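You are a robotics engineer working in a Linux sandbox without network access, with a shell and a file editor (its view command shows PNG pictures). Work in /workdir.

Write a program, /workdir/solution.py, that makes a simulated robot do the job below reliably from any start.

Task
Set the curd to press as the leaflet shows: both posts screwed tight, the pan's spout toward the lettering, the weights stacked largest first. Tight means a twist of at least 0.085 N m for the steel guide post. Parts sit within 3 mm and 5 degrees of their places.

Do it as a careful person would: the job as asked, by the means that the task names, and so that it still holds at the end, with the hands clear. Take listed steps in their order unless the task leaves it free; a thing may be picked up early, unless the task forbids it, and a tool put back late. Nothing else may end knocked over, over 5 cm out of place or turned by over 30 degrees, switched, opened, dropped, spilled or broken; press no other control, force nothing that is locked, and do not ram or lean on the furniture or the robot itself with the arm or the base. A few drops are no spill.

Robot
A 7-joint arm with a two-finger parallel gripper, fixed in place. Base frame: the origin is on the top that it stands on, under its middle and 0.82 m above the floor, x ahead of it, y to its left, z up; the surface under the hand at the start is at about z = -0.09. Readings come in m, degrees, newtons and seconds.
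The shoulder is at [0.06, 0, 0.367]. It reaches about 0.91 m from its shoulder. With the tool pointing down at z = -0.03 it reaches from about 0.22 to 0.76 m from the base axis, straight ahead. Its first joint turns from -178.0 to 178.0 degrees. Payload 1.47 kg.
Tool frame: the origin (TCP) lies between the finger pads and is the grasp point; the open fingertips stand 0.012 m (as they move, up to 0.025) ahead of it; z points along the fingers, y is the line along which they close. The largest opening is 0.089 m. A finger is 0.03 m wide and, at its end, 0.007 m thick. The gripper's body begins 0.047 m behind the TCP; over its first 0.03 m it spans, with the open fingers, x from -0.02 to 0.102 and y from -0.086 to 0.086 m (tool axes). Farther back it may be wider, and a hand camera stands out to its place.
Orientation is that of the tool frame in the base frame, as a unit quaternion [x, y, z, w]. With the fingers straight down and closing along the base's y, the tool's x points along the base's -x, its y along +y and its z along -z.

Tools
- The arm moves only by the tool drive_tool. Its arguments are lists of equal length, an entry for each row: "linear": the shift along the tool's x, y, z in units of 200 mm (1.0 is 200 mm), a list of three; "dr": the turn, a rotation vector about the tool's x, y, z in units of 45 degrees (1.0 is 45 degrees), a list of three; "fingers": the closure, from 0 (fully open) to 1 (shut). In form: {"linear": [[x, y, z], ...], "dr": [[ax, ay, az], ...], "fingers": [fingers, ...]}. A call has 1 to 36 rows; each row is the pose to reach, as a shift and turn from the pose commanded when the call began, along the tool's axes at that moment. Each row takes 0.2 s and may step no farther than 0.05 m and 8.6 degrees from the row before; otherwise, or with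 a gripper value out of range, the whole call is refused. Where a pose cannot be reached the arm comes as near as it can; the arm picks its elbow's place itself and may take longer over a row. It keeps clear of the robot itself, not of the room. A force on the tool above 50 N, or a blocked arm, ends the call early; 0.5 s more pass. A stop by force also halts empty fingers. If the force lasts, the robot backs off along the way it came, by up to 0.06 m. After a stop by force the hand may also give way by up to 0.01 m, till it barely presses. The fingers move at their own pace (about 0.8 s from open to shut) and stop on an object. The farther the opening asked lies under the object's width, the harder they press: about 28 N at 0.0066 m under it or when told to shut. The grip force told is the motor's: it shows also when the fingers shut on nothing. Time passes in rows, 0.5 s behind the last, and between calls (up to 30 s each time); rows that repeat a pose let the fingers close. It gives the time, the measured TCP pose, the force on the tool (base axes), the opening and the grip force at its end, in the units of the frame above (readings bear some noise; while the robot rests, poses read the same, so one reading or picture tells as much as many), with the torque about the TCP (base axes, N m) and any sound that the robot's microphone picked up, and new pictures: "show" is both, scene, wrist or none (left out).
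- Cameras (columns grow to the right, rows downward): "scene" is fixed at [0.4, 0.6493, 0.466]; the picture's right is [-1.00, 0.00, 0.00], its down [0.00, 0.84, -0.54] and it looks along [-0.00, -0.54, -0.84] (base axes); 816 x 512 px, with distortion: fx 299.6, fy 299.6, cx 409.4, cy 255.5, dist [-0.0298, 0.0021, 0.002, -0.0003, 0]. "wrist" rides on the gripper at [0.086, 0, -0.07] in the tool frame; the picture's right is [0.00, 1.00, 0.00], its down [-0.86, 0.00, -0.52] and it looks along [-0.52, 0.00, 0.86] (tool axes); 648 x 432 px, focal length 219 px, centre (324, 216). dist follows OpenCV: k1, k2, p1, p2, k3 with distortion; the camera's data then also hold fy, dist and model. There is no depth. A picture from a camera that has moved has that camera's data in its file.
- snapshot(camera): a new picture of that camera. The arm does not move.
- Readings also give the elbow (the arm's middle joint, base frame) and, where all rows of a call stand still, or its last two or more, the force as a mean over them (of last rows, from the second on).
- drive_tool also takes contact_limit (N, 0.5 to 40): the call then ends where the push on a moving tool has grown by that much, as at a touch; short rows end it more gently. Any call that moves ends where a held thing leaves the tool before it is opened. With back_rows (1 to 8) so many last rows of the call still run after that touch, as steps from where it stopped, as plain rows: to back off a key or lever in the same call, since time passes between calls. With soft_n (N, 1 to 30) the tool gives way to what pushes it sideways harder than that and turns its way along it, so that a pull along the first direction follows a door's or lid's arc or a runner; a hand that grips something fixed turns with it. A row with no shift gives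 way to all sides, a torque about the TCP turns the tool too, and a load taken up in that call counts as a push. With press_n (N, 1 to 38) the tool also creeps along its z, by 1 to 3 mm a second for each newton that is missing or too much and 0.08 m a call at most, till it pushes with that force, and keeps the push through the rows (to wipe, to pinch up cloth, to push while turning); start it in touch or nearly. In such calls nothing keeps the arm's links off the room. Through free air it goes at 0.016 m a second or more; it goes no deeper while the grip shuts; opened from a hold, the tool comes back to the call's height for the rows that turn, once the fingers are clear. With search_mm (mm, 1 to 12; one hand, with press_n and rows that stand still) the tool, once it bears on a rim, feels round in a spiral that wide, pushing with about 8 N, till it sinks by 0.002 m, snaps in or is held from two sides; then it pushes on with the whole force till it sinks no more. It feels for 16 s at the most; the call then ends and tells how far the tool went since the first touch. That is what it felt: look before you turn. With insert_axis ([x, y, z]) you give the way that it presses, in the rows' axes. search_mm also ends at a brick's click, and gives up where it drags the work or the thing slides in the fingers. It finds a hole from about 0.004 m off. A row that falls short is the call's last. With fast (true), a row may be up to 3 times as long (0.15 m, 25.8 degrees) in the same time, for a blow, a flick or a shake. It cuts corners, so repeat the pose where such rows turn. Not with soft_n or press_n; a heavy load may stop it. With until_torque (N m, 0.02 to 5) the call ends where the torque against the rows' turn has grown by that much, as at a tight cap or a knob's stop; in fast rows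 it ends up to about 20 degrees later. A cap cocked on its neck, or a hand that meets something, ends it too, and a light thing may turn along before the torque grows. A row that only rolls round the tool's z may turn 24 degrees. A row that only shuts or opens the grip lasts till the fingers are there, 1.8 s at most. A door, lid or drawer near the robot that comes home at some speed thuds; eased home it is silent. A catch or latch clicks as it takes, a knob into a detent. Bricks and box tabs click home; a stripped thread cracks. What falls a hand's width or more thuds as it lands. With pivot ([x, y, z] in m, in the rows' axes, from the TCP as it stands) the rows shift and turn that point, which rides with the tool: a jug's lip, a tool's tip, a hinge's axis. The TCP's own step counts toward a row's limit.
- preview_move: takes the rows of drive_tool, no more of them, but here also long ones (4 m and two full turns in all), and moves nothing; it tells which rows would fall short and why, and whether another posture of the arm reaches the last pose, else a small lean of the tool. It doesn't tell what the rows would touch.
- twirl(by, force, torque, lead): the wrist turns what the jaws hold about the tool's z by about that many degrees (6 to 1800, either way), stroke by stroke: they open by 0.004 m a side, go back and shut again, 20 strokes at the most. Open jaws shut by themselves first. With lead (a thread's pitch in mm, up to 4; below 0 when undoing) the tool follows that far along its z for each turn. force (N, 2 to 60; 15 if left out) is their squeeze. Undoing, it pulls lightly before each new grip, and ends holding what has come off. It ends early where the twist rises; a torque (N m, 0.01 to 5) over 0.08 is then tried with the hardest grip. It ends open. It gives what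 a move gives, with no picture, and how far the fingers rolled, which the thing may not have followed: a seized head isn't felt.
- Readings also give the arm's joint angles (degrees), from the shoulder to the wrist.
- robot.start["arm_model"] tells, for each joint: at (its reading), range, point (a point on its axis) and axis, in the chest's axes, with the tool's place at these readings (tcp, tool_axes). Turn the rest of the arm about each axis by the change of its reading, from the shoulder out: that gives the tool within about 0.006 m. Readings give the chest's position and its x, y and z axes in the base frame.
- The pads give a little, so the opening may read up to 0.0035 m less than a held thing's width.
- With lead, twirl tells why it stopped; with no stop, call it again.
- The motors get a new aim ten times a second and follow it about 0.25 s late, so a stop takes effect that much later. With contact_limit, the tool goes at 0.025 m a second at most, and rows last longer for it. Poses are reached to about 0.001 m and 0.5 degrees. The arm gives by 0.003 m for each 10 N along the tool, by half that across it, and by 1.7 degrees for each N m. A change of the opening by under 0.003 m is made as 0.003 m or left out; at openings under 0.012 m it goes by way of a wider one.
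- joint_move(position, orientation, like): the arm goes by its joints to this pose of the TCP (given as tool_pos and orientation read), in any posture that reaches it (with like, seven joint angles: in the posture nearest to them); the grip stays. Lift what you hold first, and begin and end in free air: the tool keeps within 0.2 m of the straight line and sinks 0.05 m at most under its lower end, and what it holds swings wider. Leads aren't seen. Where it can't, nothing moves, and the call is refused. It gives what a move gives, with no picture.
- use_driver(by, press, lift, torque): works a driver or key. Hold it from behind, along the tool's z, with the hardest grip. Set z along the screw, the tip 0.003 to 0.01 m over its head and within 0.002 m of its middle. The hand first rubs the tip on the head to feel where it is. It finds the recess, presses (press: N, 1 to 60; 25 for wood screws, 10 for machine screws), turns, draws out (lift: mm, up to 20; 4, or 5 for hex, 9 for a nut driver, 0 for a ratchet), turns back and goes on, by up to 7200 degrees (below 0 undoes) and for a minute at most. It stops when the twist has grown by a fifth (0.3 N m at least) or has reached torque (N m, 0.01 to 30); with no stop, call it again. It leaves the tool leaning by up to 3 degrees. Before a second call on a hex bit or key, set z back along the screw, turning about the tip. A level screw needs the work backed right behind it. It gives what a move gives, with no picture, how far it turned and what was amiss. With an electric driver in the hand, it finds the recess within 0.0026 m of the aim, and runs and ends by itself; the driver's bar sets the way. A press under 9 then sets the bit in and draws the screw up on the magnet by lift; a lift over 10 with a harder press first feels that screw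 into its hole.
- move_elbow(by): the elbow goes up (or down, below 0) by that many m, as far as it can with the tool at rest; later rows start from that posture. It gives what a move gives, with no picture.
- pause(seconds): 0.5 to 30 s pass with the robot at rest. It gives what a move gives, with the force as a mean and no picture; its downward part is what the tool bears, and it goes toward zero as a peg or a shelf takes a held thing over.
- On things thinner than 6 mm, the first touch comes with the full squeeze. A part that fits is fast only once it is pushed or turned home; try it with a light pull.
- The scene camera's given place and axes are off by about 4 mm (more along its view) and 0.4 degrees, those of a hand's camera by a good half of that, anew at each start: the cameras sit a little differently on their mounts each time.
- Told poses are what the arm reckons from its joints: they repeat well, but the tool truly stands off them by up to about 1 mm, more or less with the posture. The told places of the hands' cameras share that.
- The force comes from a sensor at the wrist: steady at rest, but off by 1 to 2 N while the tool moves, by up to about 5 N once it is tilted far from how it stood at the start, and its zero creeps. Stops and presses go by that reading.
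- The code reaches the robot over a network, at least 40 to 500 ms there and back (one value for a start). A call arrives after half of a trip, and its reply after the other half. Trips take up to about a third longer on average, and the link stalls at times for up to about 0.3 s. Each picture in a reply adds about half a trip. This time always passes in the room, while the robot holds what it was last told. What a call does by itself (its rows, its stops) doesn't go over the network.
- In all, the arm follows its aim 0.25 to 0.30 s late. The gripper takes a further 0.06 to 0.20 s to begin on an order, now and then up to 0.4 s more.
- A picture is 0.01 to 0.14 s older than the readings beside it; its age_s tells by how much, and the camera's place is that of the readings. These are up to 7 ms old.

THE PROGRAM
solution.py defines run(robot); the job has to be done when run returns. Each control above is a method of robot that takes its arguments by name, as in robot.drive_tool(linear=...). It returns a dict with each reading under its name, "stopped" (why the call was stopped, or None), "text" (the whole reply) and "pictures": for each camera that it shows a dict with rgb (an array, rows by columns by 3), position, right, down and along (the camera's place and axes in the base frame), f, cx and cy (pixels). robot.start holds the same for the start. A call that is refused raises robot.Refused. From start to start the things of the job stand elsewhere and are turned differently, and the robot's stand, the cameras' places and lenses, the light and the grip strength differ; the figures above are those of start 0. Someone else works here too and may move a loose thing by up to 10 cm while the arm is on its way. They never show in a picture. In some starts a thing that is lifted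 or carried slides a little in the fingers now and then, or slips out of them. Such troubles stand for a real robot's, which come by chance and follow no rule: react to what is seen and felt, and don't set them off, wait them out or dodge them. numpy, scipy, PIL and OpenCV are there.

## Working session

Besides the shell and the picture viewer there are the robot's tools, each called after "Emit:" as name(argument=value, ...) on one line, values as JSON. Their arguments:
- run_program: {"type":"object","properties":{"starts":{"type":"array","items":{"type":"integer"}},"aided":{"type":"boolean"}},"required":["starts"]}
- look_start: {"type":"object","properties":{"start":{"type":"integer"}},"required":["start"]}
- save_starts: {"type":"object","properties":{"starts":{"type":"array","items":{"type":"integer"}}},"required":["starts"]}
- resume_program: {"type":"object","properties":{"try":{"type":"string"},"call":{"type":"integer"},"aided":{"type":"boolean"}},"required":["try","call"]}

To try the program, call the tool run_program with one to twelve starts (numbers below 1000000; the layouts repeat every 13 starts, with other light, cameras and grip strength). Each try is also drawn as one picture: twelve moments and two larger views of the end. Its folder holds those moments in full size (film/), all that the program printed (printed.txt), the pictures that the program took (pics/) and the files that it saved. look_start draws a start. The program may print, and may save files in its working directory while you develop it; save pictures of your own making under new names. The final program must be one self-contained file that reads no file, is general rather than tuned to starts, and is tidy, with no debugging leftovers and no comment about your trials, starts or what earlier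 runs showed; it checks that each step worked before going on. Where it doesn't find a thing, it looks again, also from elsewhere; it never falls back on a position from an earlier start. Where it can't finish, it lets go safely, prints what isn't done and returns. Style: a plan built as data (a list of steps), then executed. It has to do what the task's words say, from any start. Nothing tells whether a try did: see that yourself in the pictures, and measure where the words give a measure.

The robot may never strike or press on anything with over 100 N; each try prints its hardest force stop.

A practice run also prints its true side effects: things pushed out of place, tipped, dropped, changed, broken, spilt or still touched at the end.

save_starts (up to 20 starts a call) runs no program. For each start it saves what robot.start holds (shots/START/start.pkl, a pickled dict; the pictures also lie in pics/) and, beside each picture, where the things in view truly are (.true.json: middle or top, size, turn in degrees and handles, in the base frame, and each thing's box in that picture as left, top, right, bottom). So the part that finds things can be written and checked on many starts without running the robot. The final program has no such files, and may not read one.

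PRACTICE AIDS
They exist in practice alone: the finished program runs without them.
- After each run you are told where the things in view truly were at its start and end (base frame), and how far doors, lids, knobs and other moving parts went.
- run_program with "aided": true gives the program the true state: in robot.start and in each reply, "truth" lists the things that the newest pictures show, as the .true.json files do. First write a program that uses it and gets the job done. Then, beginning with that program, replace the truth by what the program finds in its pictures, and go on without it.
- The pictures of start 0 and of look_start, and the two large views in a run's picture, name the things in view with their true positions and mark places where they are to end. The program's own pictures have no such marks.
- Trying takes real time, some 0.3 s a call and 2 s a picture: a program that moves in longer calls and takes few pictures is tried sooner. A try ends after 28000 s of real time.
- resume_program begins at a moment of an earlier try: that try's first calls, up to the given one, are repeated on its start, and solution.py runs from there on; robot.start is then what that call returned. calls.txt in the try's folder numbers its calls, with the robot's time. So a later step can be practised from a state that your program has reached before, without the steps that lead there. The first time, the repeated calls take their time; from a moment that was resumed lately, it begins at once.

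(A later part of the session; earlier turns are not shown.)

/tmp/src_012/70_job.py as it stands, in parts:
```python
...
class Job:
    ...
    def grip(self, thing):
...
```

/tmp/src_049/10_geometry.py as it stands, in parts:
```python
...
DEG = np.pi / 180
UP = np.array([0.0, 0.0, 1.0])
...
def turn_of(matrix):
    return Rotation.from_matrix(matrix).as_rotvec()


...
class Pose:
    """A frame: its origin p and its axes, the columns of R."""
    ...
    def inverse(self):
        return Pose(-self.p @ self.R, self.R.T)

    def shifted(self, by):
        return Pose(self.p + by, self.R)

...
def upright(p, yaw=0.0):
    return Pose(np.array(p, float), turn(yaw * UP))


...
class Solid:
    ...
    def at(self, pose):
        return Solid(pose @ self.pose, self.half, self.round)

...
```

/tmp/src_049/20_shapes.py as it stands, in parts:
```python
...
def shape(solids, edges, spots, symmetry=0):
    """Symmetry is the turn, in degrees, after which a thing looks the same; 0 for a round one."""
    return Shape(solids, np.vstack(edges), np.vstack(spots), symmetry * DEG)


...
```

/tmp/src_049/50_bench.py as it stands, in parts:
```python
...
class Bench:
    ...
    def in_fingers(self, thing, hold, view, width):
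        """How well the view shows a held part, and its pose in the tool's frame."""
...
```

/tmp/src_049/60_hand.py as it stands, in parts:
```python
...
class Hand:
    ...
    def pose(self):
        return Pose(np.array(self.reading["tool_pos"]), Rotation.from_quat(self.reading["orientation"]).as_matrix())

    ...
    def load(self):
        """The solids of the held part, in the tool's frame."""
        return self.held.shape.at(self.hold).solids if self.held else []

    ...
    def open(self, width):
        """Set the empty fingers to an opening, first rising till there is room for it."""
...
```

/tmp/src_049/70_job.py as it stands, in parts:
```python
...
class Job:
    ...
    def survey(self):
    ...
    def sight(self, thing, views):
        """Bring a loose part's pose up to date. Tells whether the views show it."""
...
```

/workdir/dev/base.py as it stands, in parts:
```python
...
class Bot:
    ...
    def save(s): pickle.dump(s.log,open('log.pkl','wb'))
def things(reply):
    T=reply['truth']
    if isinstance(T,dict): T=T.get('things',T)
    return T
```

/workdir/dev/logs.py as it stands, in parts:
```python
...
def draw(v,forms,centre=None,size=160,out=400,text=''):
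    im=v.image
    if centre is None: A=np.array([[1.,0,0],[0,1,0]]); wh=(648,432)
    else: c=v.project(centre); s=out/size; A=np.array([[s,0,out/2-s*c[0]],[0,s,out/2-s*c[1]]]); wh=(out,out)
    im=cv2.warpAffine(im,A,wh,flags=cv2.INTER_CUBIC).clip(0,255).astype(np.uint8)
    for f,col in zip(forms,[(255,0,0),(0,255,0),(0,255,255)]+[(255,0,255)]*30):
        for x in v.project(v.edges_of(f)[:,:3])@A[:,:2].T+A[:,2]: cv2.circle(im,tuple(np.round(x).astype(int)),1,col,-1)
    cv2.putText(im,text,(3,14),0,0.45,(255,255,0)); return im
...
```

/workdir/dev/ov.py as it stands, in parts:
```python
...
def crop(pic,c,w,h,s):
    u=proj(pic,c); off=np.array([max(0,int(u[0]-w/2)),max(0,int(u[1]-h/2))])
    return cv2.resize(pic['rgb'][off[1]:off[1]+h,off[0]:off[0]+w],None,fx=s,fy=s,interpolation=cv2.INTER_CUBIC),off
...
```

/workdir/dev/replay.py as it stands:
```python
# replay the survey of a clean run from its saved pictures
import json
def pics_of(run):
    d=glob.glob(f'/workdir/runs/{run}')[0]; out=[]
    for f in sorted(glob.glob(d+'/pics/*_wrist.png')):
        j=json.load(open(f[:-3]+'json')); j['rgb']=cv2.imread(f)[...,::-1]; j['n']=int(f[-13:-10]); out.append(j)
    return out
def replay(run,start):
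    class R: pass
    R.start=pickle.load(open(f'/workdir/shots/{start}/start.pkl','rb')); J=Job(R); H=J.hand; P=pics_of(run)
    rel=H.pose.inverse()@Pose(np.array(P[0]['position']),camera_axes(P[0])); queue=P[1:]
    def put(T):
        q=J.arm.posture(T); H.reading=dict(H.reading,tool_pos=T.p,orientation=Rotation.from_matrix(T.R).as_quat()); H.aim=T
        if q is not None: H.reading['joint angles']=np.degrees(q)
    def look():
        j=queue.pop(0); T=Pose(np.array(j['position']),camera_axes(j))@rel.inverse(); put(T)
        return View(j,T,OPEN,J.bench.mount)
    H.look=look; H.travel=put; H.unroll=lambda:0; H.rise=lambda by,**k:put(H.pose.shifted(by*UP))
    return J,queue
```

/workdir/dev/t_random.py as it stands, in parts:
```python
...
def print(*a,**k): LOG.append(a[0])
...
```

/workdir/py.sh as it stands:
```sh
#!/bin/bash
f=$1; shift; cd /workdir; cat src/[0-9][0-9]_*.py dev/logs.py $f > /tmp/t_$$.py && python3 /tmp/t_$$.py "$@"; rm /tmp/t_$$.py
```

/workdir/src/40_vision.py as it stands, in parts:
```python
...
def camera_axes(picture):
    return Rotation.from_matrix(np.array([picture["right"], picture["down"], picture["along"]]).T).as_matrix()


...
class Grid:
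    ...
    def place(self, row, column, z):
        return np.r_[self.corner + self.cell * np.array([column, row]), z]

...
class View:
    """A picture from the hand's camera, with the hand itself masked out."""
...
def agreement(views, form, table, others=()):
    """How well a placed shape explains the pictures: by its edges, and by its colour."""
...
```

Emit:
run_program(starts=[209,1004,221,222,223,224,225,226,227,228,229,230])

```text
start 209: the program ran to its end; ended at 789 s after 333 calls; force stops 0; side effects: none; picture: runs/050_start209/film.png
truly, at the start (base frame, m): cheese press base middle [0.524, 0.174, -0.07], turned 136.0 degrees; blue whey pan middle [0.771, 0.25, -0.079], turned 148.0 degrees; wrapped curd middle [0.48, 0.483, -0.07], turned -45.0 degrees; perforated cheese hoop middle [0.701, 0.374, -0.055], turned 77.0 degrees; wooden follower middle [0.708, 0.098, -0.062], turned 8.0 degrees; pressing bar middle [0.721, -0.059, -0.04], turned 128.0 degrees; large iron weight middle [0.208, 0.256, -0.076], turned 16.0 degrees; medium iron weight middle [0.426, 0.567, -0.079], turned -163.0 degrees; small iron weight middle [0.631, 0.27, -0.079], turned -115.0 degrees; steel guide post middle [0.341, 0.375, -0.002], turned 125.0 degrees; steel guide post middle [0.306, 0.424, -0.002], turned 125.0 degrees; drilled post rest middle [0.324, 0.399, -0.072], turned 125.0 degrees
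truly, at the end (base frame, m): cheese press base middle [0.523, 0.173, -0.07], turned 136.0 degrees; blue whey pan middle [0.532, 0.182, -0.058], turned 136.0 degrees; perforated cheese hoop middle [0.524, 0.173, -0.03], turned 33.0 degrees; wooden follower middle [0.524, 0.174, 0.008], turned 1.0 degrees; pressing bar middle [0.523, 0.173, 0.086], turned 136.0 degrees; large iron weight middle [0.524, 0.173, 0.066], turned -118.0 degrees; medium iron weight middle [0.523, 0.173, 0.091], turned 153.0 degrees; small iron weight middle [0.523, 0.173, 0.114], turned -129.0 degrees; steel guide post middle [0.584, 0.114, 0.017], turned 54.0 degrees; steel guide post middle [0.462, 0.232, 0.017], turned 100.0 degrees; leaflet middle [0.371, 0.031, 0.043], turned 137.0 degrees; curd stand middle [0.486, 0.395, -0.087], turned 135.0 degrees; drilled post rest middle [0.324, 0.399, -0.072], turned 125.0 degrees

start 1004: the program ran to its end; ended at 871 s after 358 calls; force stops 0; side effects: none; picture: runs/050_start1004/film.png
truly, at the start (base frame, m): cheese press base middle [0.553, -0.208, -0.07], turned 97.0 degrees; blue whey pan middle [0.701, -0.472, -0.079], turned 51.0 degrees; wrapped curd middle [0.465, 0.08, -0.07], turned 89.0 degrees; perforated cheese hoop middle [0.709, -0.267, -0.055], turned -22.0 degrees; wooden follower middle [0.741, -0.144, -0.062], turned 88.0 degrees; pressing bar middle [0.474, -0.474, -0.04], turned -98.0 degrees; large iron weight middle [0.545, -0.007, -0.076], turned -65.0 degrees; medium iron weight middle [0.816, 0.004, -0.079], turned 38.0 degrees; small iron weight middle [0.575, -0.474, -0.079], turned -106.0 degrees; steel guide post middle [0.546, 0.09, -0.002], turned 62.0 degrees; steel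 guide post middle [0.574, 0.143, -0.002], turned 62.0 degrees; drilled post rest middle [0.56, 0.116, -0.072], turned 62.0 degrees
truly, at the end (base frame, m): cheese press base middle [0.553, -0.208, -0.07], turned 97.0 degrees; blue whey pan middle [0.566, -0.206, -0.058], turned 97.0 degrees; perforated cheese hoop middle [0.554, -0.208, -0.03], turned -59.0 degrees; wooden follower middle [0.554, -0.208, 0.008], turned 66.0 degrees; pressing bar middle [0.553, -0.208, 0.086], turned -83.0 degrees; large iron weight middle [0.553, -0.208, 0.066], turned -132.0 degrees; medium iron weight middle [0.553, -0.208, 0.091], turned 16.0 degrees; small iron weight middle [0.553, -0.208, 0.114], turned -84.0 degrees; steel guide post middle [0.564, -0.292, 0.017], turned 9.0 degrees; steel guide post middle [0.543, -0.123, 0.017], turned 71.0 degrees; leaflet middle [0.318, -0.197, 0.043], turned 92.0 degrees; curd stand middle [0.673, -0.015, -0.087], turned 90.0 degrees; drilled post rest middle [0.56, 0.117, -0.072], turned 62.0 degrees

start 221: the program ran to its end; ended at 753 s after 321 calls; force stops 0; side effects: none; picture: runs/050_start221/film.png
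truly, at the start (base frame, m): cheese press base middle [0.492, 0.345, -0.07], turned 141.0 degrees; blue whey pan middle [0.73, 0.282, -0.079], turned 132.0 degrees; wrapped curd middle [0.333, 0.538, -0.07], turned -81.0 degrees; perforated cheese hoop middle [0.701, 0.425, -0.055], turned 120.0 degrees; wooden follower middle [0.555, 0.5, -0.062], turned -96.0 degrees; pressing bar middle [0.625, 0.116, -0.04], turned 136.0 degrees; large iron weight middle [0.296, 0.433, -0.076], turned -76.0 degrees; medium iron weight middle [0.338, 0.683, -0.079], turned 136.0 degrees; small iron weight middle [0.707, 0.136, -0.079], turned -29.0 degrees; steel guide post middle [0.188, 0.462, -0.002], turned 119.0 degrees; steel guide post middle [0.159, 0.514, -0.002], turned 119.0 degrees; drilled post rest middle [0.174, 0.488, -0.072], turned 119.0 degrees; leaflet middle [0.338, 0.162, 0.043], turned 133.0 degrees; curd stand middle [0.416, 0.536, -0.087], turned 135.0 degrees
truly, at the end (base frame, m): cheese press base middle [0.491, 0.343, -0.07], turned 140.0 degrees; blue whey pan middle [0.5, 0.354, -0.058], turned 140.0 degrees; perforated cheese hoop middle [0.491, 0.343, -0.03], turned 170.0 degrees; wooden follower middle [0.492, 0.343, 0.008], turned -129.0 degrees; pressing bar middle [0.491, 0.343, 0.086], turned 140.0 degrees; large iron weight middle [0.491, 0.343, 0.066], turned -85.0 degrees; medium iron weight middle [0.491, 0.343, 0.091], turned 96.0 degrees; small iron weight middle [0.491, 0.343, 0.114], turned -9.0 degrees; steel guide post middle [0.557, 0.289, 0.017], turned 66.0 degrees; steel guide post middle [0.426, 0.398, 0.017], turned 99.0 degrees; leaflet middle [0.338, 0.162, 0.043], turned 133.0 degrees; curd stand middle [0.416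, 0.536, -0.087], turned 135.0 degrees

start 222: the program ran to its end; ended at 739 s after 325 calls; force stops 0; side effects: none; picture: runs/050_start222/film.png
truly, at the start (base frame, m): cheese press base middle [0.524, 0.174, -0.07], turned 136.0 degrees; blue whey pan middle [0.771, 0.25, -0.079], turned 148.0 degrees; wrapped curd middle [0.48, 0.483, -0.07], turned -45.0 degrees; perforated cheese hoop middle [0.701, 0.374, -0.055], turned 77.0 degrees; wooden follower middle [0.708, 0.098, -0.062], turned 8.0 degrees; pressing bar middle [0.721, -0.059, -0.04], turned 128.0 degrees; large iron weight middle [0.208, 0.256, -0.076], turned 16.0 degrees; medium iron weight middle [0.426, 0.567, -0.079], turned -163.0 degrees; small iron weight middle [0.631, 0.27, -0.079], turned -115.0 degrees; steel guide post middle [0.341, 0.375, -0.002], turned 125.0 degrees; steel guide post middle [0.306, 0.424, -0.002], turned 125.0 degrees; leaflet middle [0.371, 0.031, 0.043], turned 137.0 degrees
truly, at the end (base frame, m): cheese press base middle [0.523, 0.173, -0.07], turned 136.0 degrees; blue whey pan middle [0.533, 0.182, -0.058], turned 136.0 degrees; perforated cheese hoop middle [0.524, 0.173, -0.03], turned 34.0 degrees; wooden follower middle [0.524, 0.173, 0.008], turned -6.0 degrees; pressing bar middle [0.524, 0.173, 0.086], turned 136.0 degrees; large iron weight middle [0.524, 0.173, 0.066], turned -25.0 degrees; medium iron weight middle [0.523, 0.173, 0.091], turned -132.0 degrees; small iron weight middle [0.524, 0.173, 0.114], turned -128.0 degrees; steel guide post middle [0.585, 0.114, 0.017], turned 59.0 degrees; steel guide post middle [0.462, 0.232, 0.017], turned 105.0 degrees; leaflet middle [0.371, 0.031, 0.043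], turned 137.0 degrees; curd stand middle [0.486, 0.395, -0.087], turned 135.0 degrees; drilled post rest middle [0.323, 0.399, -0.072], turned 125.0 degrees

start 223: the program ran to its end; ended at 835 s after 343 calls; force stops 0; side effects: none; picture: runs/050_start223/film.png
truly, at the start (base frame, m): cheese press base middle [0.524, 0.24, -0.07], turned 142.0 degrees; blue whey pan middle [0.753, 0.35, -0.079], turned -136.0 degrees; wrapped curd middle [0.487, 0.45, -0.066], turned 50.0 degrees; perforated cheese hoop middle [0.585, 0.383, -0.055], turned 129.0 degrees; wooden follower middle [0.681, 0.139, -0.062], turned 17.0 degrees; pressing bar middle [0.601, -0.052, -0.04], turned 46.0 degrees; large iron weight middle [0.36, 0.338, -0.076], turned -69.0 degrees; medium iron weight middle [0.298, 0.476, -0.079], turned 7.0 degrees; small iron weight middle [0.743, 0.025, -0.079], turned -3.0 degrees; steel guide post middle [0.23, 0.313, -0.002], turned 147.0 degrees; steel guide post middle [0.179, 0.346, -0.002], turned 147.0 degrees; drilled post rest middle [0.204, 0.329, -0.072], turned 147.0 degrees; curd stand middle [0.431, 0.448, -0.087], turned 103.0 degrees
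truly, at the end (base frame, m): cheese press base middle [0.525, 0.24, -0.07], turned 142.0 degrees; blue whey pan middle [0.533, 0.25, -0.058], turned 142.0 degrees; perforated cheese hoop middle [0.525, 0.24, -0.03], turned 91.0 degrees; wooden follower middle [0.525, 0.24, 0.008], turned 9.0 degrees; pressing bar middle [0.526, 0.24, 0.086], turned 142.0 degrees; large iron weight middle [0.526, 0.239, 0.066], turned -62.0 degrees; medium iron weight middle [0.525, 0.239, 0.091], turned -47.0 degrees; small iron weight middle [0.525, 0.239, 0.114], turned 34.0 degrees; steel guide post middle [0.591, 0.187, 0.017], turned 49.0 degrees; steel guide post middle [0.458, 0.292, 0.017], turned 112.0 degrees; leaflet middle [0.342, 0.06, 0.043], turned 135.0 degrees; curd stand middle [0.431, 0.448, -0.087], turned 103.0 degrees; drilled post rest middle [0.204, 0.329, -0.072], turned 147.0 degrees

start 224: the program ran to its end; ended at 755 s after 316 calls; force stops 0; side effects: none; picture: runs/050_start224/film.png
truly, at the start (base frame, m): cheese press base middle [0.553, -0.208, -0.07], turned 97.0 degrees; blue whey pan middle [0.701, -0.472, -0.079], turned 51.0 degrees; wrapped curd middle [0.465, 0.08, -0.07], turned 89.0 degrees; perforated cheese hoop middle [0.709, -0.267, -0.055], turned -22.0 degrees; wooden follower middle [0.741, -0.144, -0.062], turned 88.0 degrees; pressing bar middle [0.474, -0.474, -0.04], turned -98.0 degrees; large iron weight middle [0.545, -0.007, -0.076], turned -65.0 degrees; medium iron weight middle [0.816, 0.004, -0.079], turned 38.0 degrees; small iron weight middle [0.575, -0.474, -0.079], turned -106.0 degrees; steel guide post middle [0.546, 0.09, -0.002], turned 62.0 degrees; steel guide post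 middle [0.574, 0.143, -0.002], turned 62.0 degrees; leaflet middle [0.318, -0.197, 0.043], turned 92.0 degrees; sock middle [0.019, -0.377, 0.005], its own corners (two of the hem, then the upper outer ends) [[0.173, -0.494, 0.007], [0.079, -0.309, 0.002], [-0.168, -0.308, 0.003], [-0.161, -0.388, 0.003]], the middle of its top edge [0.069, -0.393, 0.002], 100% lying open; folded blue t-shirt middle [0.057, -0.696, 0.03], turned 1.0 degrees; leaflet middle [0.3, -0.75, 0.043], turned 90.0 degrees; folded red t-shirt middle [0.061, -0.69, 0.01], turned -1.0 degrees
truly, at the end (base frame, m): cheese press base middle [0.553, -0.207, -0.07], turned 97.0 degrees; blue whey pan middle [0.566, -0.206, -0.058], turned 97.0 degrees; perforated cheese hoop middle [0.553, -0.207, -0.03], turned -59.0 degrees; wooden follower middle [0.553, -0.207, 0.008], turned 65.0 degrees; pressing bar middle [0.553, -0.208, 0.086], turned -83.0 degrees; large iron weight middle [0.553, -0.208, 0.066], turned -133.0 degrees; medium iron weight middle [0.554, -0.207, 0.091], turned 16.0 degrees; small iron weight middle [0.553, -0.208, 0.114], turned -84.0 degrees; steel guide post middle [0.564, -0.292, 0.017], turned 11.0 degrees; steel guide post middle [0.542, -0.123, 0.017], turned 42.0 degrees; leaflet middle [0.318, -0.197, 0.043], turned 92.0 degrees; curd stand middle [0.673, -0.015, -0.087], turned 90.0 degrees; drilled post rest middle [0.56, 0.116, -0.072], turned 62.0 degrees

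start 225: the program ran to its end; ended at 764 s after 315 calls; force stops 0; side effects: none; picture: runs/050_start225/film.png
truly, at the start (base frame, m): cheese press base middle [0.479, 0.267, -0.07], turned 135.0 degrees; blue whey pan middle [0.664, 0.193, -0.079], turned 131.0 degrees; wrapped curd middle [0.541, 0.44, -0.07], turned 23.0 degrees; perforated cheese hoop middle [0.646, 0.38, -0.055], turned 118.0 degrees; wooden follower middle [0.733, 0.323, -0.062], turned -80.0 degrees; pressing bar middle [0.638, 0.052, -0.04], turned -47.0 degrees; large iron weight middle [0.493, 0.566, -0.076], turned 18.0 degrees; medium iron weight middle [0.322, 0.375, -0.079], turned -53.0 degrees; small iron weight middle [0.76, 0.092, -0.079], turned 39.0 degrees; steel guide post middle [0.255, 0.426, -0.002], turned 158.0 degrees; steel guide post middle [0.2, 0.449, -0.002], turned 158.0 degrees; drilled post rest middle [0.227, 0.438, -0.072], turned 158.0 degrees; curd stand middle [0.416, 0.465, -0.087], turned 135.0 degrees; leaflet middle [0.398, 0.051, 0.043], turned 127.0 degrees
truly, at the end (base frame, m): cheese press base middle [0.479, 0.267, -0.07], turned 135.0 degrees; blue whey pan middle [0.489, 0.276, -0.058], turned 135.0 degrees; perforated cheese hoop middle [0.48, 0.268, -0.03], turned 73.0 degrees; wooden follower middle [0.48, 0.268, 0.008], turned -125.0 degrees; pressing bar middle [0.48, 0.268, 0.086], turned -45.0 degrees; large iron weight middle [0.479, 0.268, 0.066], turned -27.0 degrees; medium iron weight middle [0.48, 0.267, 0.091], turned -143.0 degrees; small iron weight middle [0.479, 0.268, 0.114], turned 69.0 degrees; steel guide post middle [0.54, 0.207, 0.017], turned -178.0 degrees; steel guide post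 middle [0.419, 0.327, 0.017], turned 147.0 degrees; leaflet middle [0.398, 0.051, 0.043], turned 127.0 degrees; curd stand middle [0.416, 0.465, -0.087], turned 135.0 degrees; drilled post rest middle [0.227, 0.438, -0.072], turned 158.0 degrees

start 226: the program ran to its end; ended at 904 s after 347 calls; force stops 0; side effects: none; picture: runs/050_start226/film.png
truly, at the start (base frame, m): cheese press base middle [0.465, 0.242, -0.07], turned 131.0 degrees; blue whey pan middle [0.789, 0.222, -0.079], turned 36.0 degrees; wrapped curd middle [0.413, 0.597, -0.07], turned -99.0 degrees; perforated cheese hoop middle [0.603, 0.385, -0.055], turned 122.0 degrees; wooden follower middle [0.533, 0.443, -0.062], turned -153.0 degrees; pressing bar middle [0.623, 0.063, -0.04], turned 133.0 degrees; large iron weight middle [0.329, 0.411, -0.076], turned 21.0 degrees; medium iron weight middle [0.234, 0.467, -0.079], turned 119.0 degrees; small iron weight middle [0.624, 0.164, -0.079], turned 131.0 degrees; steel guide post middle [0.161, 0.357, -0.002], turned 107.0 degrees; steel guide post middle [0.144, 0.414, -0.002], turned 107.0 degrees; leaflet middle [0.351, 0.09, 0.043], turned 135.0 degrees; curd stand middle [0.416, 0.465, -0.087], turned 135.0 degrees
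truly, at the end (base frame, m): cheese press base middle [0.465, 0.242, -0.07], turned 131.0 degrees; blue whey pan middle [0.475, 0.251, -0.058], turned 131.0 degrees; perforated cheese hoop middle [0.465, 0.242, -0.03], turned 78.0 degrees; wooden follower middle [0.466, 0.242, 0.008], turned 158.0 degrees; pressing bar middle [0.465, 0.242, 0.086], turned 131.0 degrees; large iron weight middle [0.465, 0.242, 0.066], turned -29.0 degrees; medium iron weight middle [0.465, 0.242, 0.091], turned 85.0 degrees; small iron weight middle [0.466, 0.242, 0.114], turned -158.0 degrees; steel guide post middle [0.521, 0.178, 0.017], turned 59.0 degrees; steel guide post middle [0.41, 0.306, 0.017], turned 77.0 degrees; leaflet middle [0.351, 0.09, 0.043], turned 135.0 degrees; curd stand middle [0.416, 0.465, -0.087], turned 135.0 degrees

start 227: the program ran to its end; ended at 918 s after 334 calls; force stops 0; side effects: none; picture: runs/050_start227/film.png
truly, at the start (base frame, m): cheese press base middle [0.499, -0.022, 0.02], turned 136.0 degrees; blue whey pan middle [0.337, -0.196, 0.011], turned 55.0 degrees; wrapped curd middle [0.599, -0.376, 0.02], turned 96.0 degrees; perforated cheese hoop middle [0.225, -0.024, 0.035], turned 145.0 degrees; wooden follower middle [0.435, -0.35, 0.028], turned -77.0 degrees; pressing bar middle [0.301, 0.173, 0.05], turned -50.0 degrees; large iron weight middle [0.64, -0.13, 0.014], turned -54.0 degrees; medium iron weight middle [0.379, -0.072, 0.011], turned 34.0 degrees; small iron weight middle [0.242, 0.1, 0.011], turned -91.0 degrees; steel guide post middle [0.754, -0.15, 0.088], turned -77.0 degrees; steel guide post middle [0.768, -0.208, 0.088], turned -77.0 degrees; leaflet middle [0.621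, 0.128, 0.133], turned -45.0 degrees
truly, at the end (base frame, m): cheese press base middle [0.499, -0.022, 0.02], turned 136.0 degrees; blue whey pan middle [0.508, -0.013, 0.032], turned 136.0 degrees; perforated cheese hoop middle [0.498, -0.023, 0.06], turned 161.0 degrees; wooden follower middle [0.497, -0.023, 0.098], turned -28.0 degrees; pressing bar middle [0.5, -0.022, 0.176], turned -44.0 degrees; large iron weight middle [0.5, -0.022, 0.156], turned -25.0 degrees; medium iron weight middle [0.499, -0.022, 0.181], turned 155.0 degrees; small iron weight middle [0.499, -0.022, 0.204], turned -119.0 degrees; steel guide post middle [0.438, 0.037, 0.107], turned -59.0 degrees; steel guide post middle [0.56, -0.081, 0.107], turned -60.0 degrees; leaflet middle [0.621, 0.128, 0.133], turned -45.0 degrees; curd stand middle [0.503, -0.253, 0.003], turned -45.0 degrees; drilled post rest middle [0.761, -0.179, 0.018], turned -77.0 degrees
place bar: it slipped out of the fingers

start 228: the program ran to its end; ended at 779 s after 315 calls; force stops 0; side effects: none; picture: runs/050_start228/film.png
truly, at the start (base frame, m): cheese press base middle [0.468, 0.303, -0.07], turned 134.0 degrees; blue whey pan middle [0.674, 0.199, -0.079], turned -51.0 degrees; wrapped curd middle [0.412, 0.574, -0.064], turned 163.0 degrees; perforated cheese hoop middle [0.725, 0.366, -0.055], turned -155.0 degrees; wooden follower middle [0.555, 0.543, -0.062], turned -122.0 degrees; pressing bar middle [0.763, 0.132, -0.04], turned -125.0 degrees; large iron weight middle [0.152, 0.461, -0.076], turned -1.0 degrees; medium iron weight middle [0.226, 0.603, -0.079], turned -50.0 degrees; small iron weight middle [0.632, 0.315, -0.079], turned -7.0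 degrees; steel guide post middle [0.295, 0.46, -0.002], turned 137.0 degrees; steel guide post middle [0.251, 0.501, -0.002], turned 137.0 degrees; drilled post rest middle [0.273, 0.481, -0.072], turned 137.0 degrees
truly, at the end (base frame, m): cheese press base middle [0.468, 0.302, -0.07], turned 133.0 degrees; blue whey pan middle [0.477, 0.312, -0.058], turned 134.0 degrees; perforated cheese hoop middle [0.467, 0.303, -0.03], turned 173.0 degrees; wooden follower middle [0.467, 0.304, 0.008], turned 177.0 degrees; pressing bar middle [0.469, 0.302, 0.086], turned -47.0 degrees; large iron weight middle [0.469, 0.302, 0.066], turned -62.0 degrees; medium iron weight middle [0.469, 0.303, 0.091], turned -157.0 degrees; small iron weight middle [0.469, 0.303, 0.114], turned -9.0 degrees; steel guide post middle [0.526, 0.241, 0.017], turned 65.0 degrees; steel guide post middle [0.409, 0.364, 0.017], turned 107.0 degrees; leaflet middle [0.326, 0.182, 0.043], turned 134.0 degrees; drilled post rest middle [0.273, 0.481, -0.072], turned 137.0 degrees; curd stand middle [0.452, 0.587, -0.087], turned 129.0 degrees

start 229: the program ran to its end; ended at 1109 s after 470 calls; force stops 0; side effects: none; picture: runs/050_start229/film.png
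truly, at the start (base frame, m): cheese press base middle [0.564, -0.07, -0.07], turned 85.0 degrees; blue whey pan middle [0.576, -0.351, -0.079], turned -14.0 degrees; wrapped curd middle [0.628, 0.254, -0.07], turned -125.0 degrees; perforated cheese hoop middle [0.803, -0.09, -0.055], turned 113.0 degrees; wooden follower middle [0.751, 0.003, -0.062], turned -134.0 degrees; pressing bar middle [0.444, -0.315, -0.04], turned -75.0 degrees; large iron weight middle [0.313, 0.256, -0.076], turned 79.0 degrees; medium iron weight middle [0.457, 0.116, -0.079], turned 111.0 degrees; small iron weight middle [0.755, -0.369, -0.079], turned -57.0 degrees; steel guide post middle [0.497, 0.201, -0.002], turned 93.0 degrees; steel guide post middle [0.493, 0.261, -0.002], turned 93.0 degrees; leaflet middle [0.279, -0.016, 0.043], turned 91.0 degrees; drilled post rest middle [0.495, 0.231, -0.072], turned 93.0 degrees; curd stand middle [0.623, 0.135, -0.087], turned 90.0 degrees
truly, at the end (base frame, m): cheese press base middle [0.564, -0.071, -0.07], turned 84.0 degrees; blue whey pan middle [0.577, -0.072, -0.058], turned 84.0 degrees; perforated cheese hoop middle [0.564, -0.071, -0.03], turned 62.0 degrees; wooden follower middle [0.565, -0.071, 0.008], turned 176.0 degrees; pressing bar middle [0.564, -0.071, 0.086], turned -96.0 degrees; large iron weight middle [0.564, -0.071, 0.066], turned -31.0 degrees; medium iron weight middle [0.564, -0.071, 0.091], turned 61.0 degrees; small iron weight middle [0.564, -0.071, 0.114], turned -32.0 degrees; steel guide post middle [0.556, -0.155, 0.017], turned 20.0 degrees; steel guide post middle [0.572, 0.014, 0.017], turned -159.0 degrees; leaflet middle [0.277, -0.017, 0.043], turned 91.0 degrees; curd stand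 middle [0.623, 0.135, -0.087], turned 90.0 degrees; drilled post rest middle [0.495, 0.231, -0.072], turned 94.0 degrees
place second post: it slipped out of the fingers
place bar: it slipped out of the fingers
place large weight: the fingers did not get round it
place large weight: it slipped out of the fingers

start 230: the program ran to its end; ended at 1111 s after 505 calls; force stops 0; side effects: none; picture: runs/050_start230/film.png
truly, at the start (base frame, m): cheese press base middle [0.487, 0.322, -0.07], turned 148.0 degrees; blue whey pan middle [0.658, 0.208, -0.079], turned 142.0 degrees; wrapped curd middle [0.445, 0.605, -0.07], turned -7.0 degrees; perforated cheese hoop middle [0.656, 0.378, -0.055], turned 149.0 degrees; wooden follower middle [0.604, 0.459, -0.062], turned -122.0 degrees; pressing bar middle [0.631, 0.065, -0.04], turned 135.0 degrees; large iron weight middle [0.318, 0.407, -0.076], turned 128.0 degrees; medium iron weight middle [0.129, 0.419, -0.079], turned 125.0 degrees; small iron weight middle [0.72, 0.129, -0.079], turned 140.0 degrees; steel guide post middle [0.281, 0.542, -0.002], turned 136.0 degrees; steel guide post middle [0.238, 0.584, -0.002], turned 136.0 degrees; leaflet middle [0.299, 0.21, 0.043], turned 135.0 degrees
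truly, at the end (base frame, m): cheese press base middle [0.487, 0.322, -0.07], turned 148.0 degrees; blue whey pan middle [0.494, 0.332, -0.058], turned 148.0 degrees; perforated cheese hoop middle [0.487, 0.321, -0.03], turned 119.0 degrees; wooden follower middle [0.487, 0.321, 0.008], turned -161.0 degrees; pressing bar middle [0.487, 0.321, 0.086], turned 148.0 degrees; large iron weight middle [0.486, 0.321, 0.066], turned 126.0 degrees; medium iron weight middle [0.486, 0.321, 0.091], turned 43.0 degrees; small iron weight middle [0.487, 0.321, 0.114], turned 148.0 degrees; steel guide post middle [0.559, 0.277, 0.017], turned 60.0 degrees; steel guide post middle [0.415, 0.367, 0.017], turned 104.0 degrees; leaflet middle [0.299, 0.21, 0.043], turned 135.0 degrees; curd stand middle [0.38, 0.501, -0.087], turned 135.0 degrees; drilled post rest middle [0.26, 0.562, -0.072], turned 136.0 degrees
```

```bash
cd /workdir; python3 - <<'E'
import json,glob,numpy as np
fs=sorted(glob.glob('runs/050_start230/pics/*_wrist.json')); out=[]
for f in fs:
    j=json.load(open(f)); R=np.array([j['right'],j['down'],j['along']]).T
    # tool origin from the camera: camera at (0.086,0,-0.07) in tool axes
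    x=-0.857*R[:,1]-0.516*R[:,2]; z=-0.516*R[:,1]+0.857*R[:,2]; p=np.array(j['position'])-0.086*x+0.07*z
    out.append((f[-14:-11],p))
last=None; row=[]
for n,p in out[14:]:
    if last is None or np.hypot(*(p-last)[:2])>0.04: row.append([n,np.round(p[:2],2).tolist(),0])
    row[-1][2]+=1; last=p
print(' '.join(f'{n}:{xy}x{c}' for n,xy,c in row).replace(', ',','))
E
```

```text
052:[0.47,0.31]x1 057:[0.28,0.54]x5 072:[0.56,0.28]x20 141:[0.23,0.48]x6 163:[0.56,0.28]x6 191:[0.24,0.58]x4 202:[0.41,0.36]x6 229:[0.62,0.16]x4 240:[0.46,0.28]x5 257:[0.44,0.6]x4 268:[0.5,0.33]x20 328:[0.36,0.6]x6 351:[0.49,0.32]x6 369:[0.66,0.38]x8 397:[0.49,0.32]x5 414:[0.6,0.46]x4 425:[0.49,0.32]x5 442:[0.63,0.06]x4 453:[0.49,0.32]x5 469:[0.32,0.41]x4 480:[0.49,0.32]x5 497:[0.13,0.42]x4 508:[0.49,0.32]x5 525:[0.72,0.13]x2 531:[0.65,0.14]x4 541:[0.49,0.32]x5
```

```bash
cd /workdir; python3 - <<'E'
import json,glob,numpy as np
from PIL import Image, ImageDraw
fs=sorted(glob.glob('runs/050_start230/pics/*_wrist.png')); ims=[]; txt=[]
for f in fs:
    n=int(f[-13:-10])
    if not (57<=n<=175 or 257<=n<=365): continue
    j=json.load(open(f[:-3]+'json')); R=np.array([j['right'],j['down'],j['along']]).T
    x=-0.857*R[:,1]-0.516*R[:,2]; z=-0.516*R[:,1]+0.857*R[:,2]; p=np.array(j['position'])-0.086*x+0.07*z
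    txt.append(f'{n}:{p[0]*1000:.0f},{p[1]*1000:.0f},{p[2]*1000:.0f}/{np.degrees(np.arccos(min(1,-z[2]/np.linalg.norm(z)))):.0f}')
    ims.append((n,f))
print(' '.join(txt))
pick=[ims[i] for i in (2,4,7,13,29,34,37+2,37+3,37+6,37+12,37+26,37+32) if i<len(ims)]
out=[]
for n,f in pick:
    im=Image.open(f).convert('RGB').crop((174,40,474,340)); ImageDraw.Draw(im).text((4,4),str(n),fill=(255,0,0)); out.append(np.array(im))
while len(out)%4: out.append(out[0]*0)
Image.fromarray(np.vstack([np.hstack(out[i:i+4]) for i in range(0,len(out),4)])).save('/tmp/a.png')
E
```

```text
57:281,540,147/0 60:282,539,98/0 65:283,539,102/0 67:282,539,128/0 69:282,539,153/0 72:559,275,153/1 74:558,276,132/1 75:558,276,132/1 78:558,276,106/1 85:559,277,132/1 86:559,277,132/1 89:559,276,106/1 96:559,277,132/1 97:558,277,132/1 100:559,277,107/1 107:559,277,132/1 108:559,277,132/1 110:560,276,106/1 117:558,277,131/1 118:558,277,131/1 121:558,278,107/1 128:558,277,132/1 129:558,277,131/1 131:558,276,106/1 138:557,276,147/1 141:225,481,148/1 143:226,481,98/1 152:226,482,144/0 154:226,486,93/0 159:226,486,98/0 161:225,485,149/0 163:560,276,149/0 165:559,277,122/0 166:559,277,122/0 169:559,277,96/0 175:559,276,153/0 257:444,604,33/10 259:445,603,-13/10 263:446,603,-9/10 266:446,603,116/10 268:495,333,96/30 270:496,332,21/30 271:495,332,21/30 273:495,333,-2/30 279:495,333,24/30 280:495,333,23/30 282:495,333,-2/30 289:495,333,26/30 290:495,333,26/30 292:495,333,0/30 298:495,334,26/30 299:495,334,26/30 301:496,333,0/30 307:496,333,26/30 308:496,333,26/30 310:495,335,0/30 317:496,333,26/30 318:496,333,26/30 320:495,332,0/30 326:495,332,148/30 328:358,596,147/30 331:358,596,-3/30 340:364,607,36/0 342:366,611,-14/0 346:366,611,-10/1 349:365,610,90/1 351:488,321,90/1 353:489,321,39/1 355:488,321,14/1 356:488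,321,14/1 358:489,321,-13/1 364:488,321,32/0
```

View /tmp/a.png

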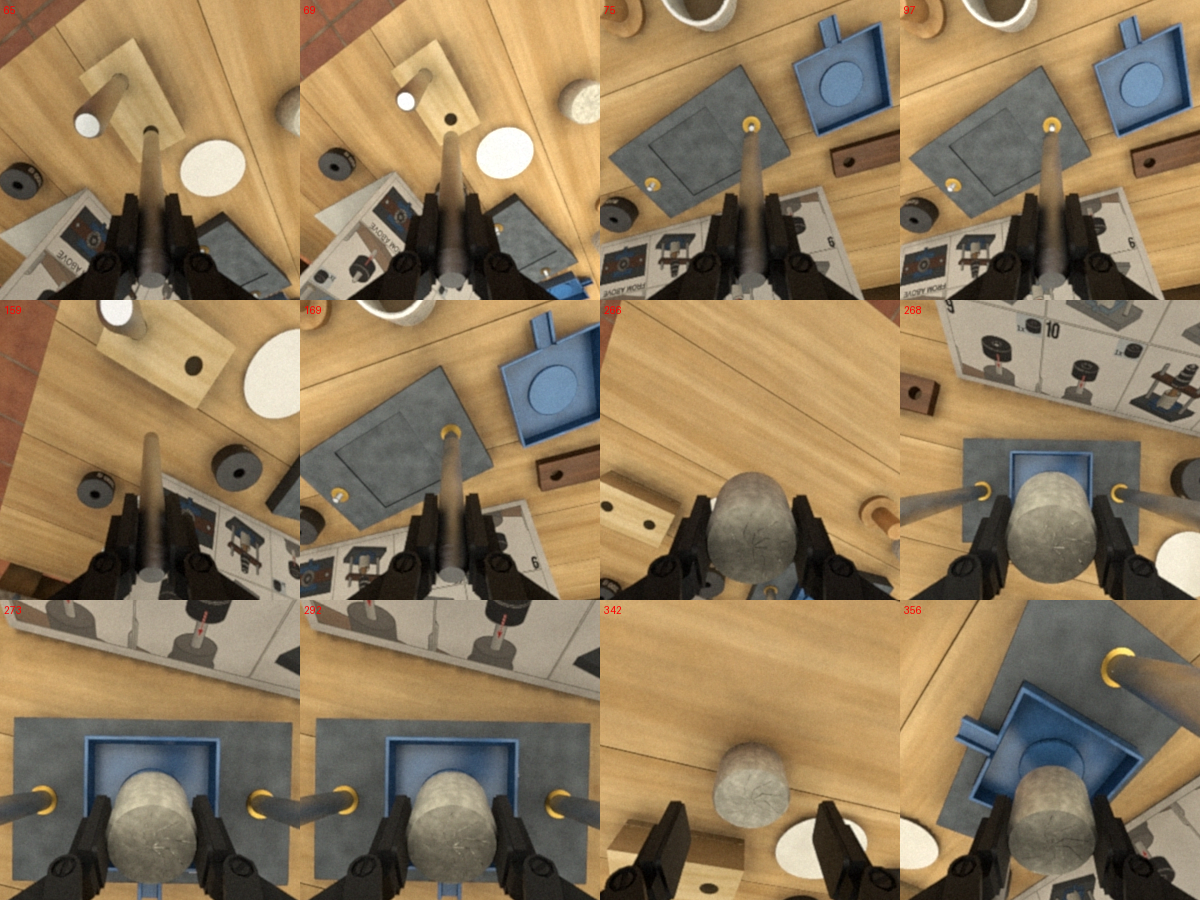

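Emit:
save_starts(starts=[230])

```text
shots/230: start.pkl, pics/000_scene.true.json, pics/000_wrist.true.json
```

```bash
cd /workdir; cat > /tmp/r230.py <<'E'
exec(open('/workdir/dev/replay.py').read())
from PIL import Image
J,Q=replay('050_start230',230); B=J.bench; J.survey(); print('next',Q[0]['n'],B.table,B.level)
P={j['n']:j for j in pics_of('050_start230')}; T0=Pose(np.array(J.hand.robot.start['tool_pos']),Rotation.from_quat(J.hand.robot.start['orientation']).as_matrix())
rel=T0.inverse()@Pose(np.array(P[0]['position']),camera_axes(P[0]))
def V(n,w): j=P[n]; return View(j,Pose(np.array(j['position']),camera_axes(j))@rel.inverse(),w,B.mount)
ims=[]; keep=[]
for name,w,look,ns in (('first post',0.0135,60,(65,67,69,72,75,97)),('curd',0.045,259,(263,266,268,270,273,292))):
    t=B.things[name]; v=V(look,t.grip.approach); J.sight(t,[v]); tool=V(ns[0],w).tool.shifted(-0.045*UP); hold=tool.inverse()@upright(t.pose.p,t.pose.yaw); h0=hold
    for n in ns:
        v=V(n,w); m,h=B.in_fingers(t,hold,v,w); d=h0.inverse()@h
        print(name,n,'merit %.2f'%m,'as taken %.2f'%agreement([v],t.shape.at(v.tool@h0),B.table)[0],'moved',d.p*1000,turn_of(d.R)/DEG); keep.append((name,n,w,h0.p,h0.R,v.tool.p,v.tool.R))
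        if n in (ns[0],ns[1],ns[4]): ims.append(draw(v,[t.shape.at(v.tool@h0),t.shape.at(v.tool@h)],(v.tool@h0).place(t.shape.middle*(1.3 if w<0.02 else 1)),200,400,str(n)))
        if m>0.25: hold=h
pickle.dump((keep,B.mount.p,B.mount.R,B.table),open('/tmp/r230.pkl','wb'))
Image.fromarray(np.vstack([np.hstack(ims[:3]),np.hstack(ims[3:])])).save('/tmp/a.png')
E
./py.sh /tmp/r230.py
```

```text
next 57 [ 0.21 -0.42  5.16] -0.08963604386121517
first post 65 merit 0.69 as taken 0.61 moved [0.02 0.82 0.19] [ 0.55  0.05 -0.  ]
first post 67 merit 0.69 as taken 0.62 moved [0.05 0.55 0.23] [ 0.52  0.03 -0.  ]
first post 69 merit 0.68 as taken 0.55 moved [0.09 0.58 0.26] [ 0.55  0.04 -0.  ]
first post 72 merit 0.60 as taken 0.48 moved [0.12 0.9  0.29] [ 0.65  0.03 -0.02]
first post 75 merit 0.53 as taken 0.40 moved [0.26 0.79 0.31] [ 0.62 -0.01 -0.03]
first post 97 merit 0.51 as taken 0.39 moved [0.21 0.71 0.29] [ 0.56 -0.   -0.01]
curd 263 merit 0.43 as taken 0.13 moved [ 0.06 -0.22 -2.42] [ 0.04 -0.    0.01]
curd 266 merit 0.45 as taken 0.19 moved [ -1.51  -5.5  -15.42] [-19.53   5.36   0.06]
curd 268 merit 0.57 as taken 0.47 moved [ -1.33  -5.3  -15.49] [-19.53   5.34  -0.03]
curd 270 merit 0.55 as taken 0.43 moved [ -1.25  -5.3  -15.5 ] [-19.53   5.33  -0.1 ]
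curd 273 merit 0.57 as taken 0.45 moved [ -1.24  -5.28 -15.54] [-19.52   5.32  -0.13]
curd 292 merit 0.56 as taken 0.43 moved [ -1.2   -5.28 -15.57] [-19.51   5.31  -0.16]
```

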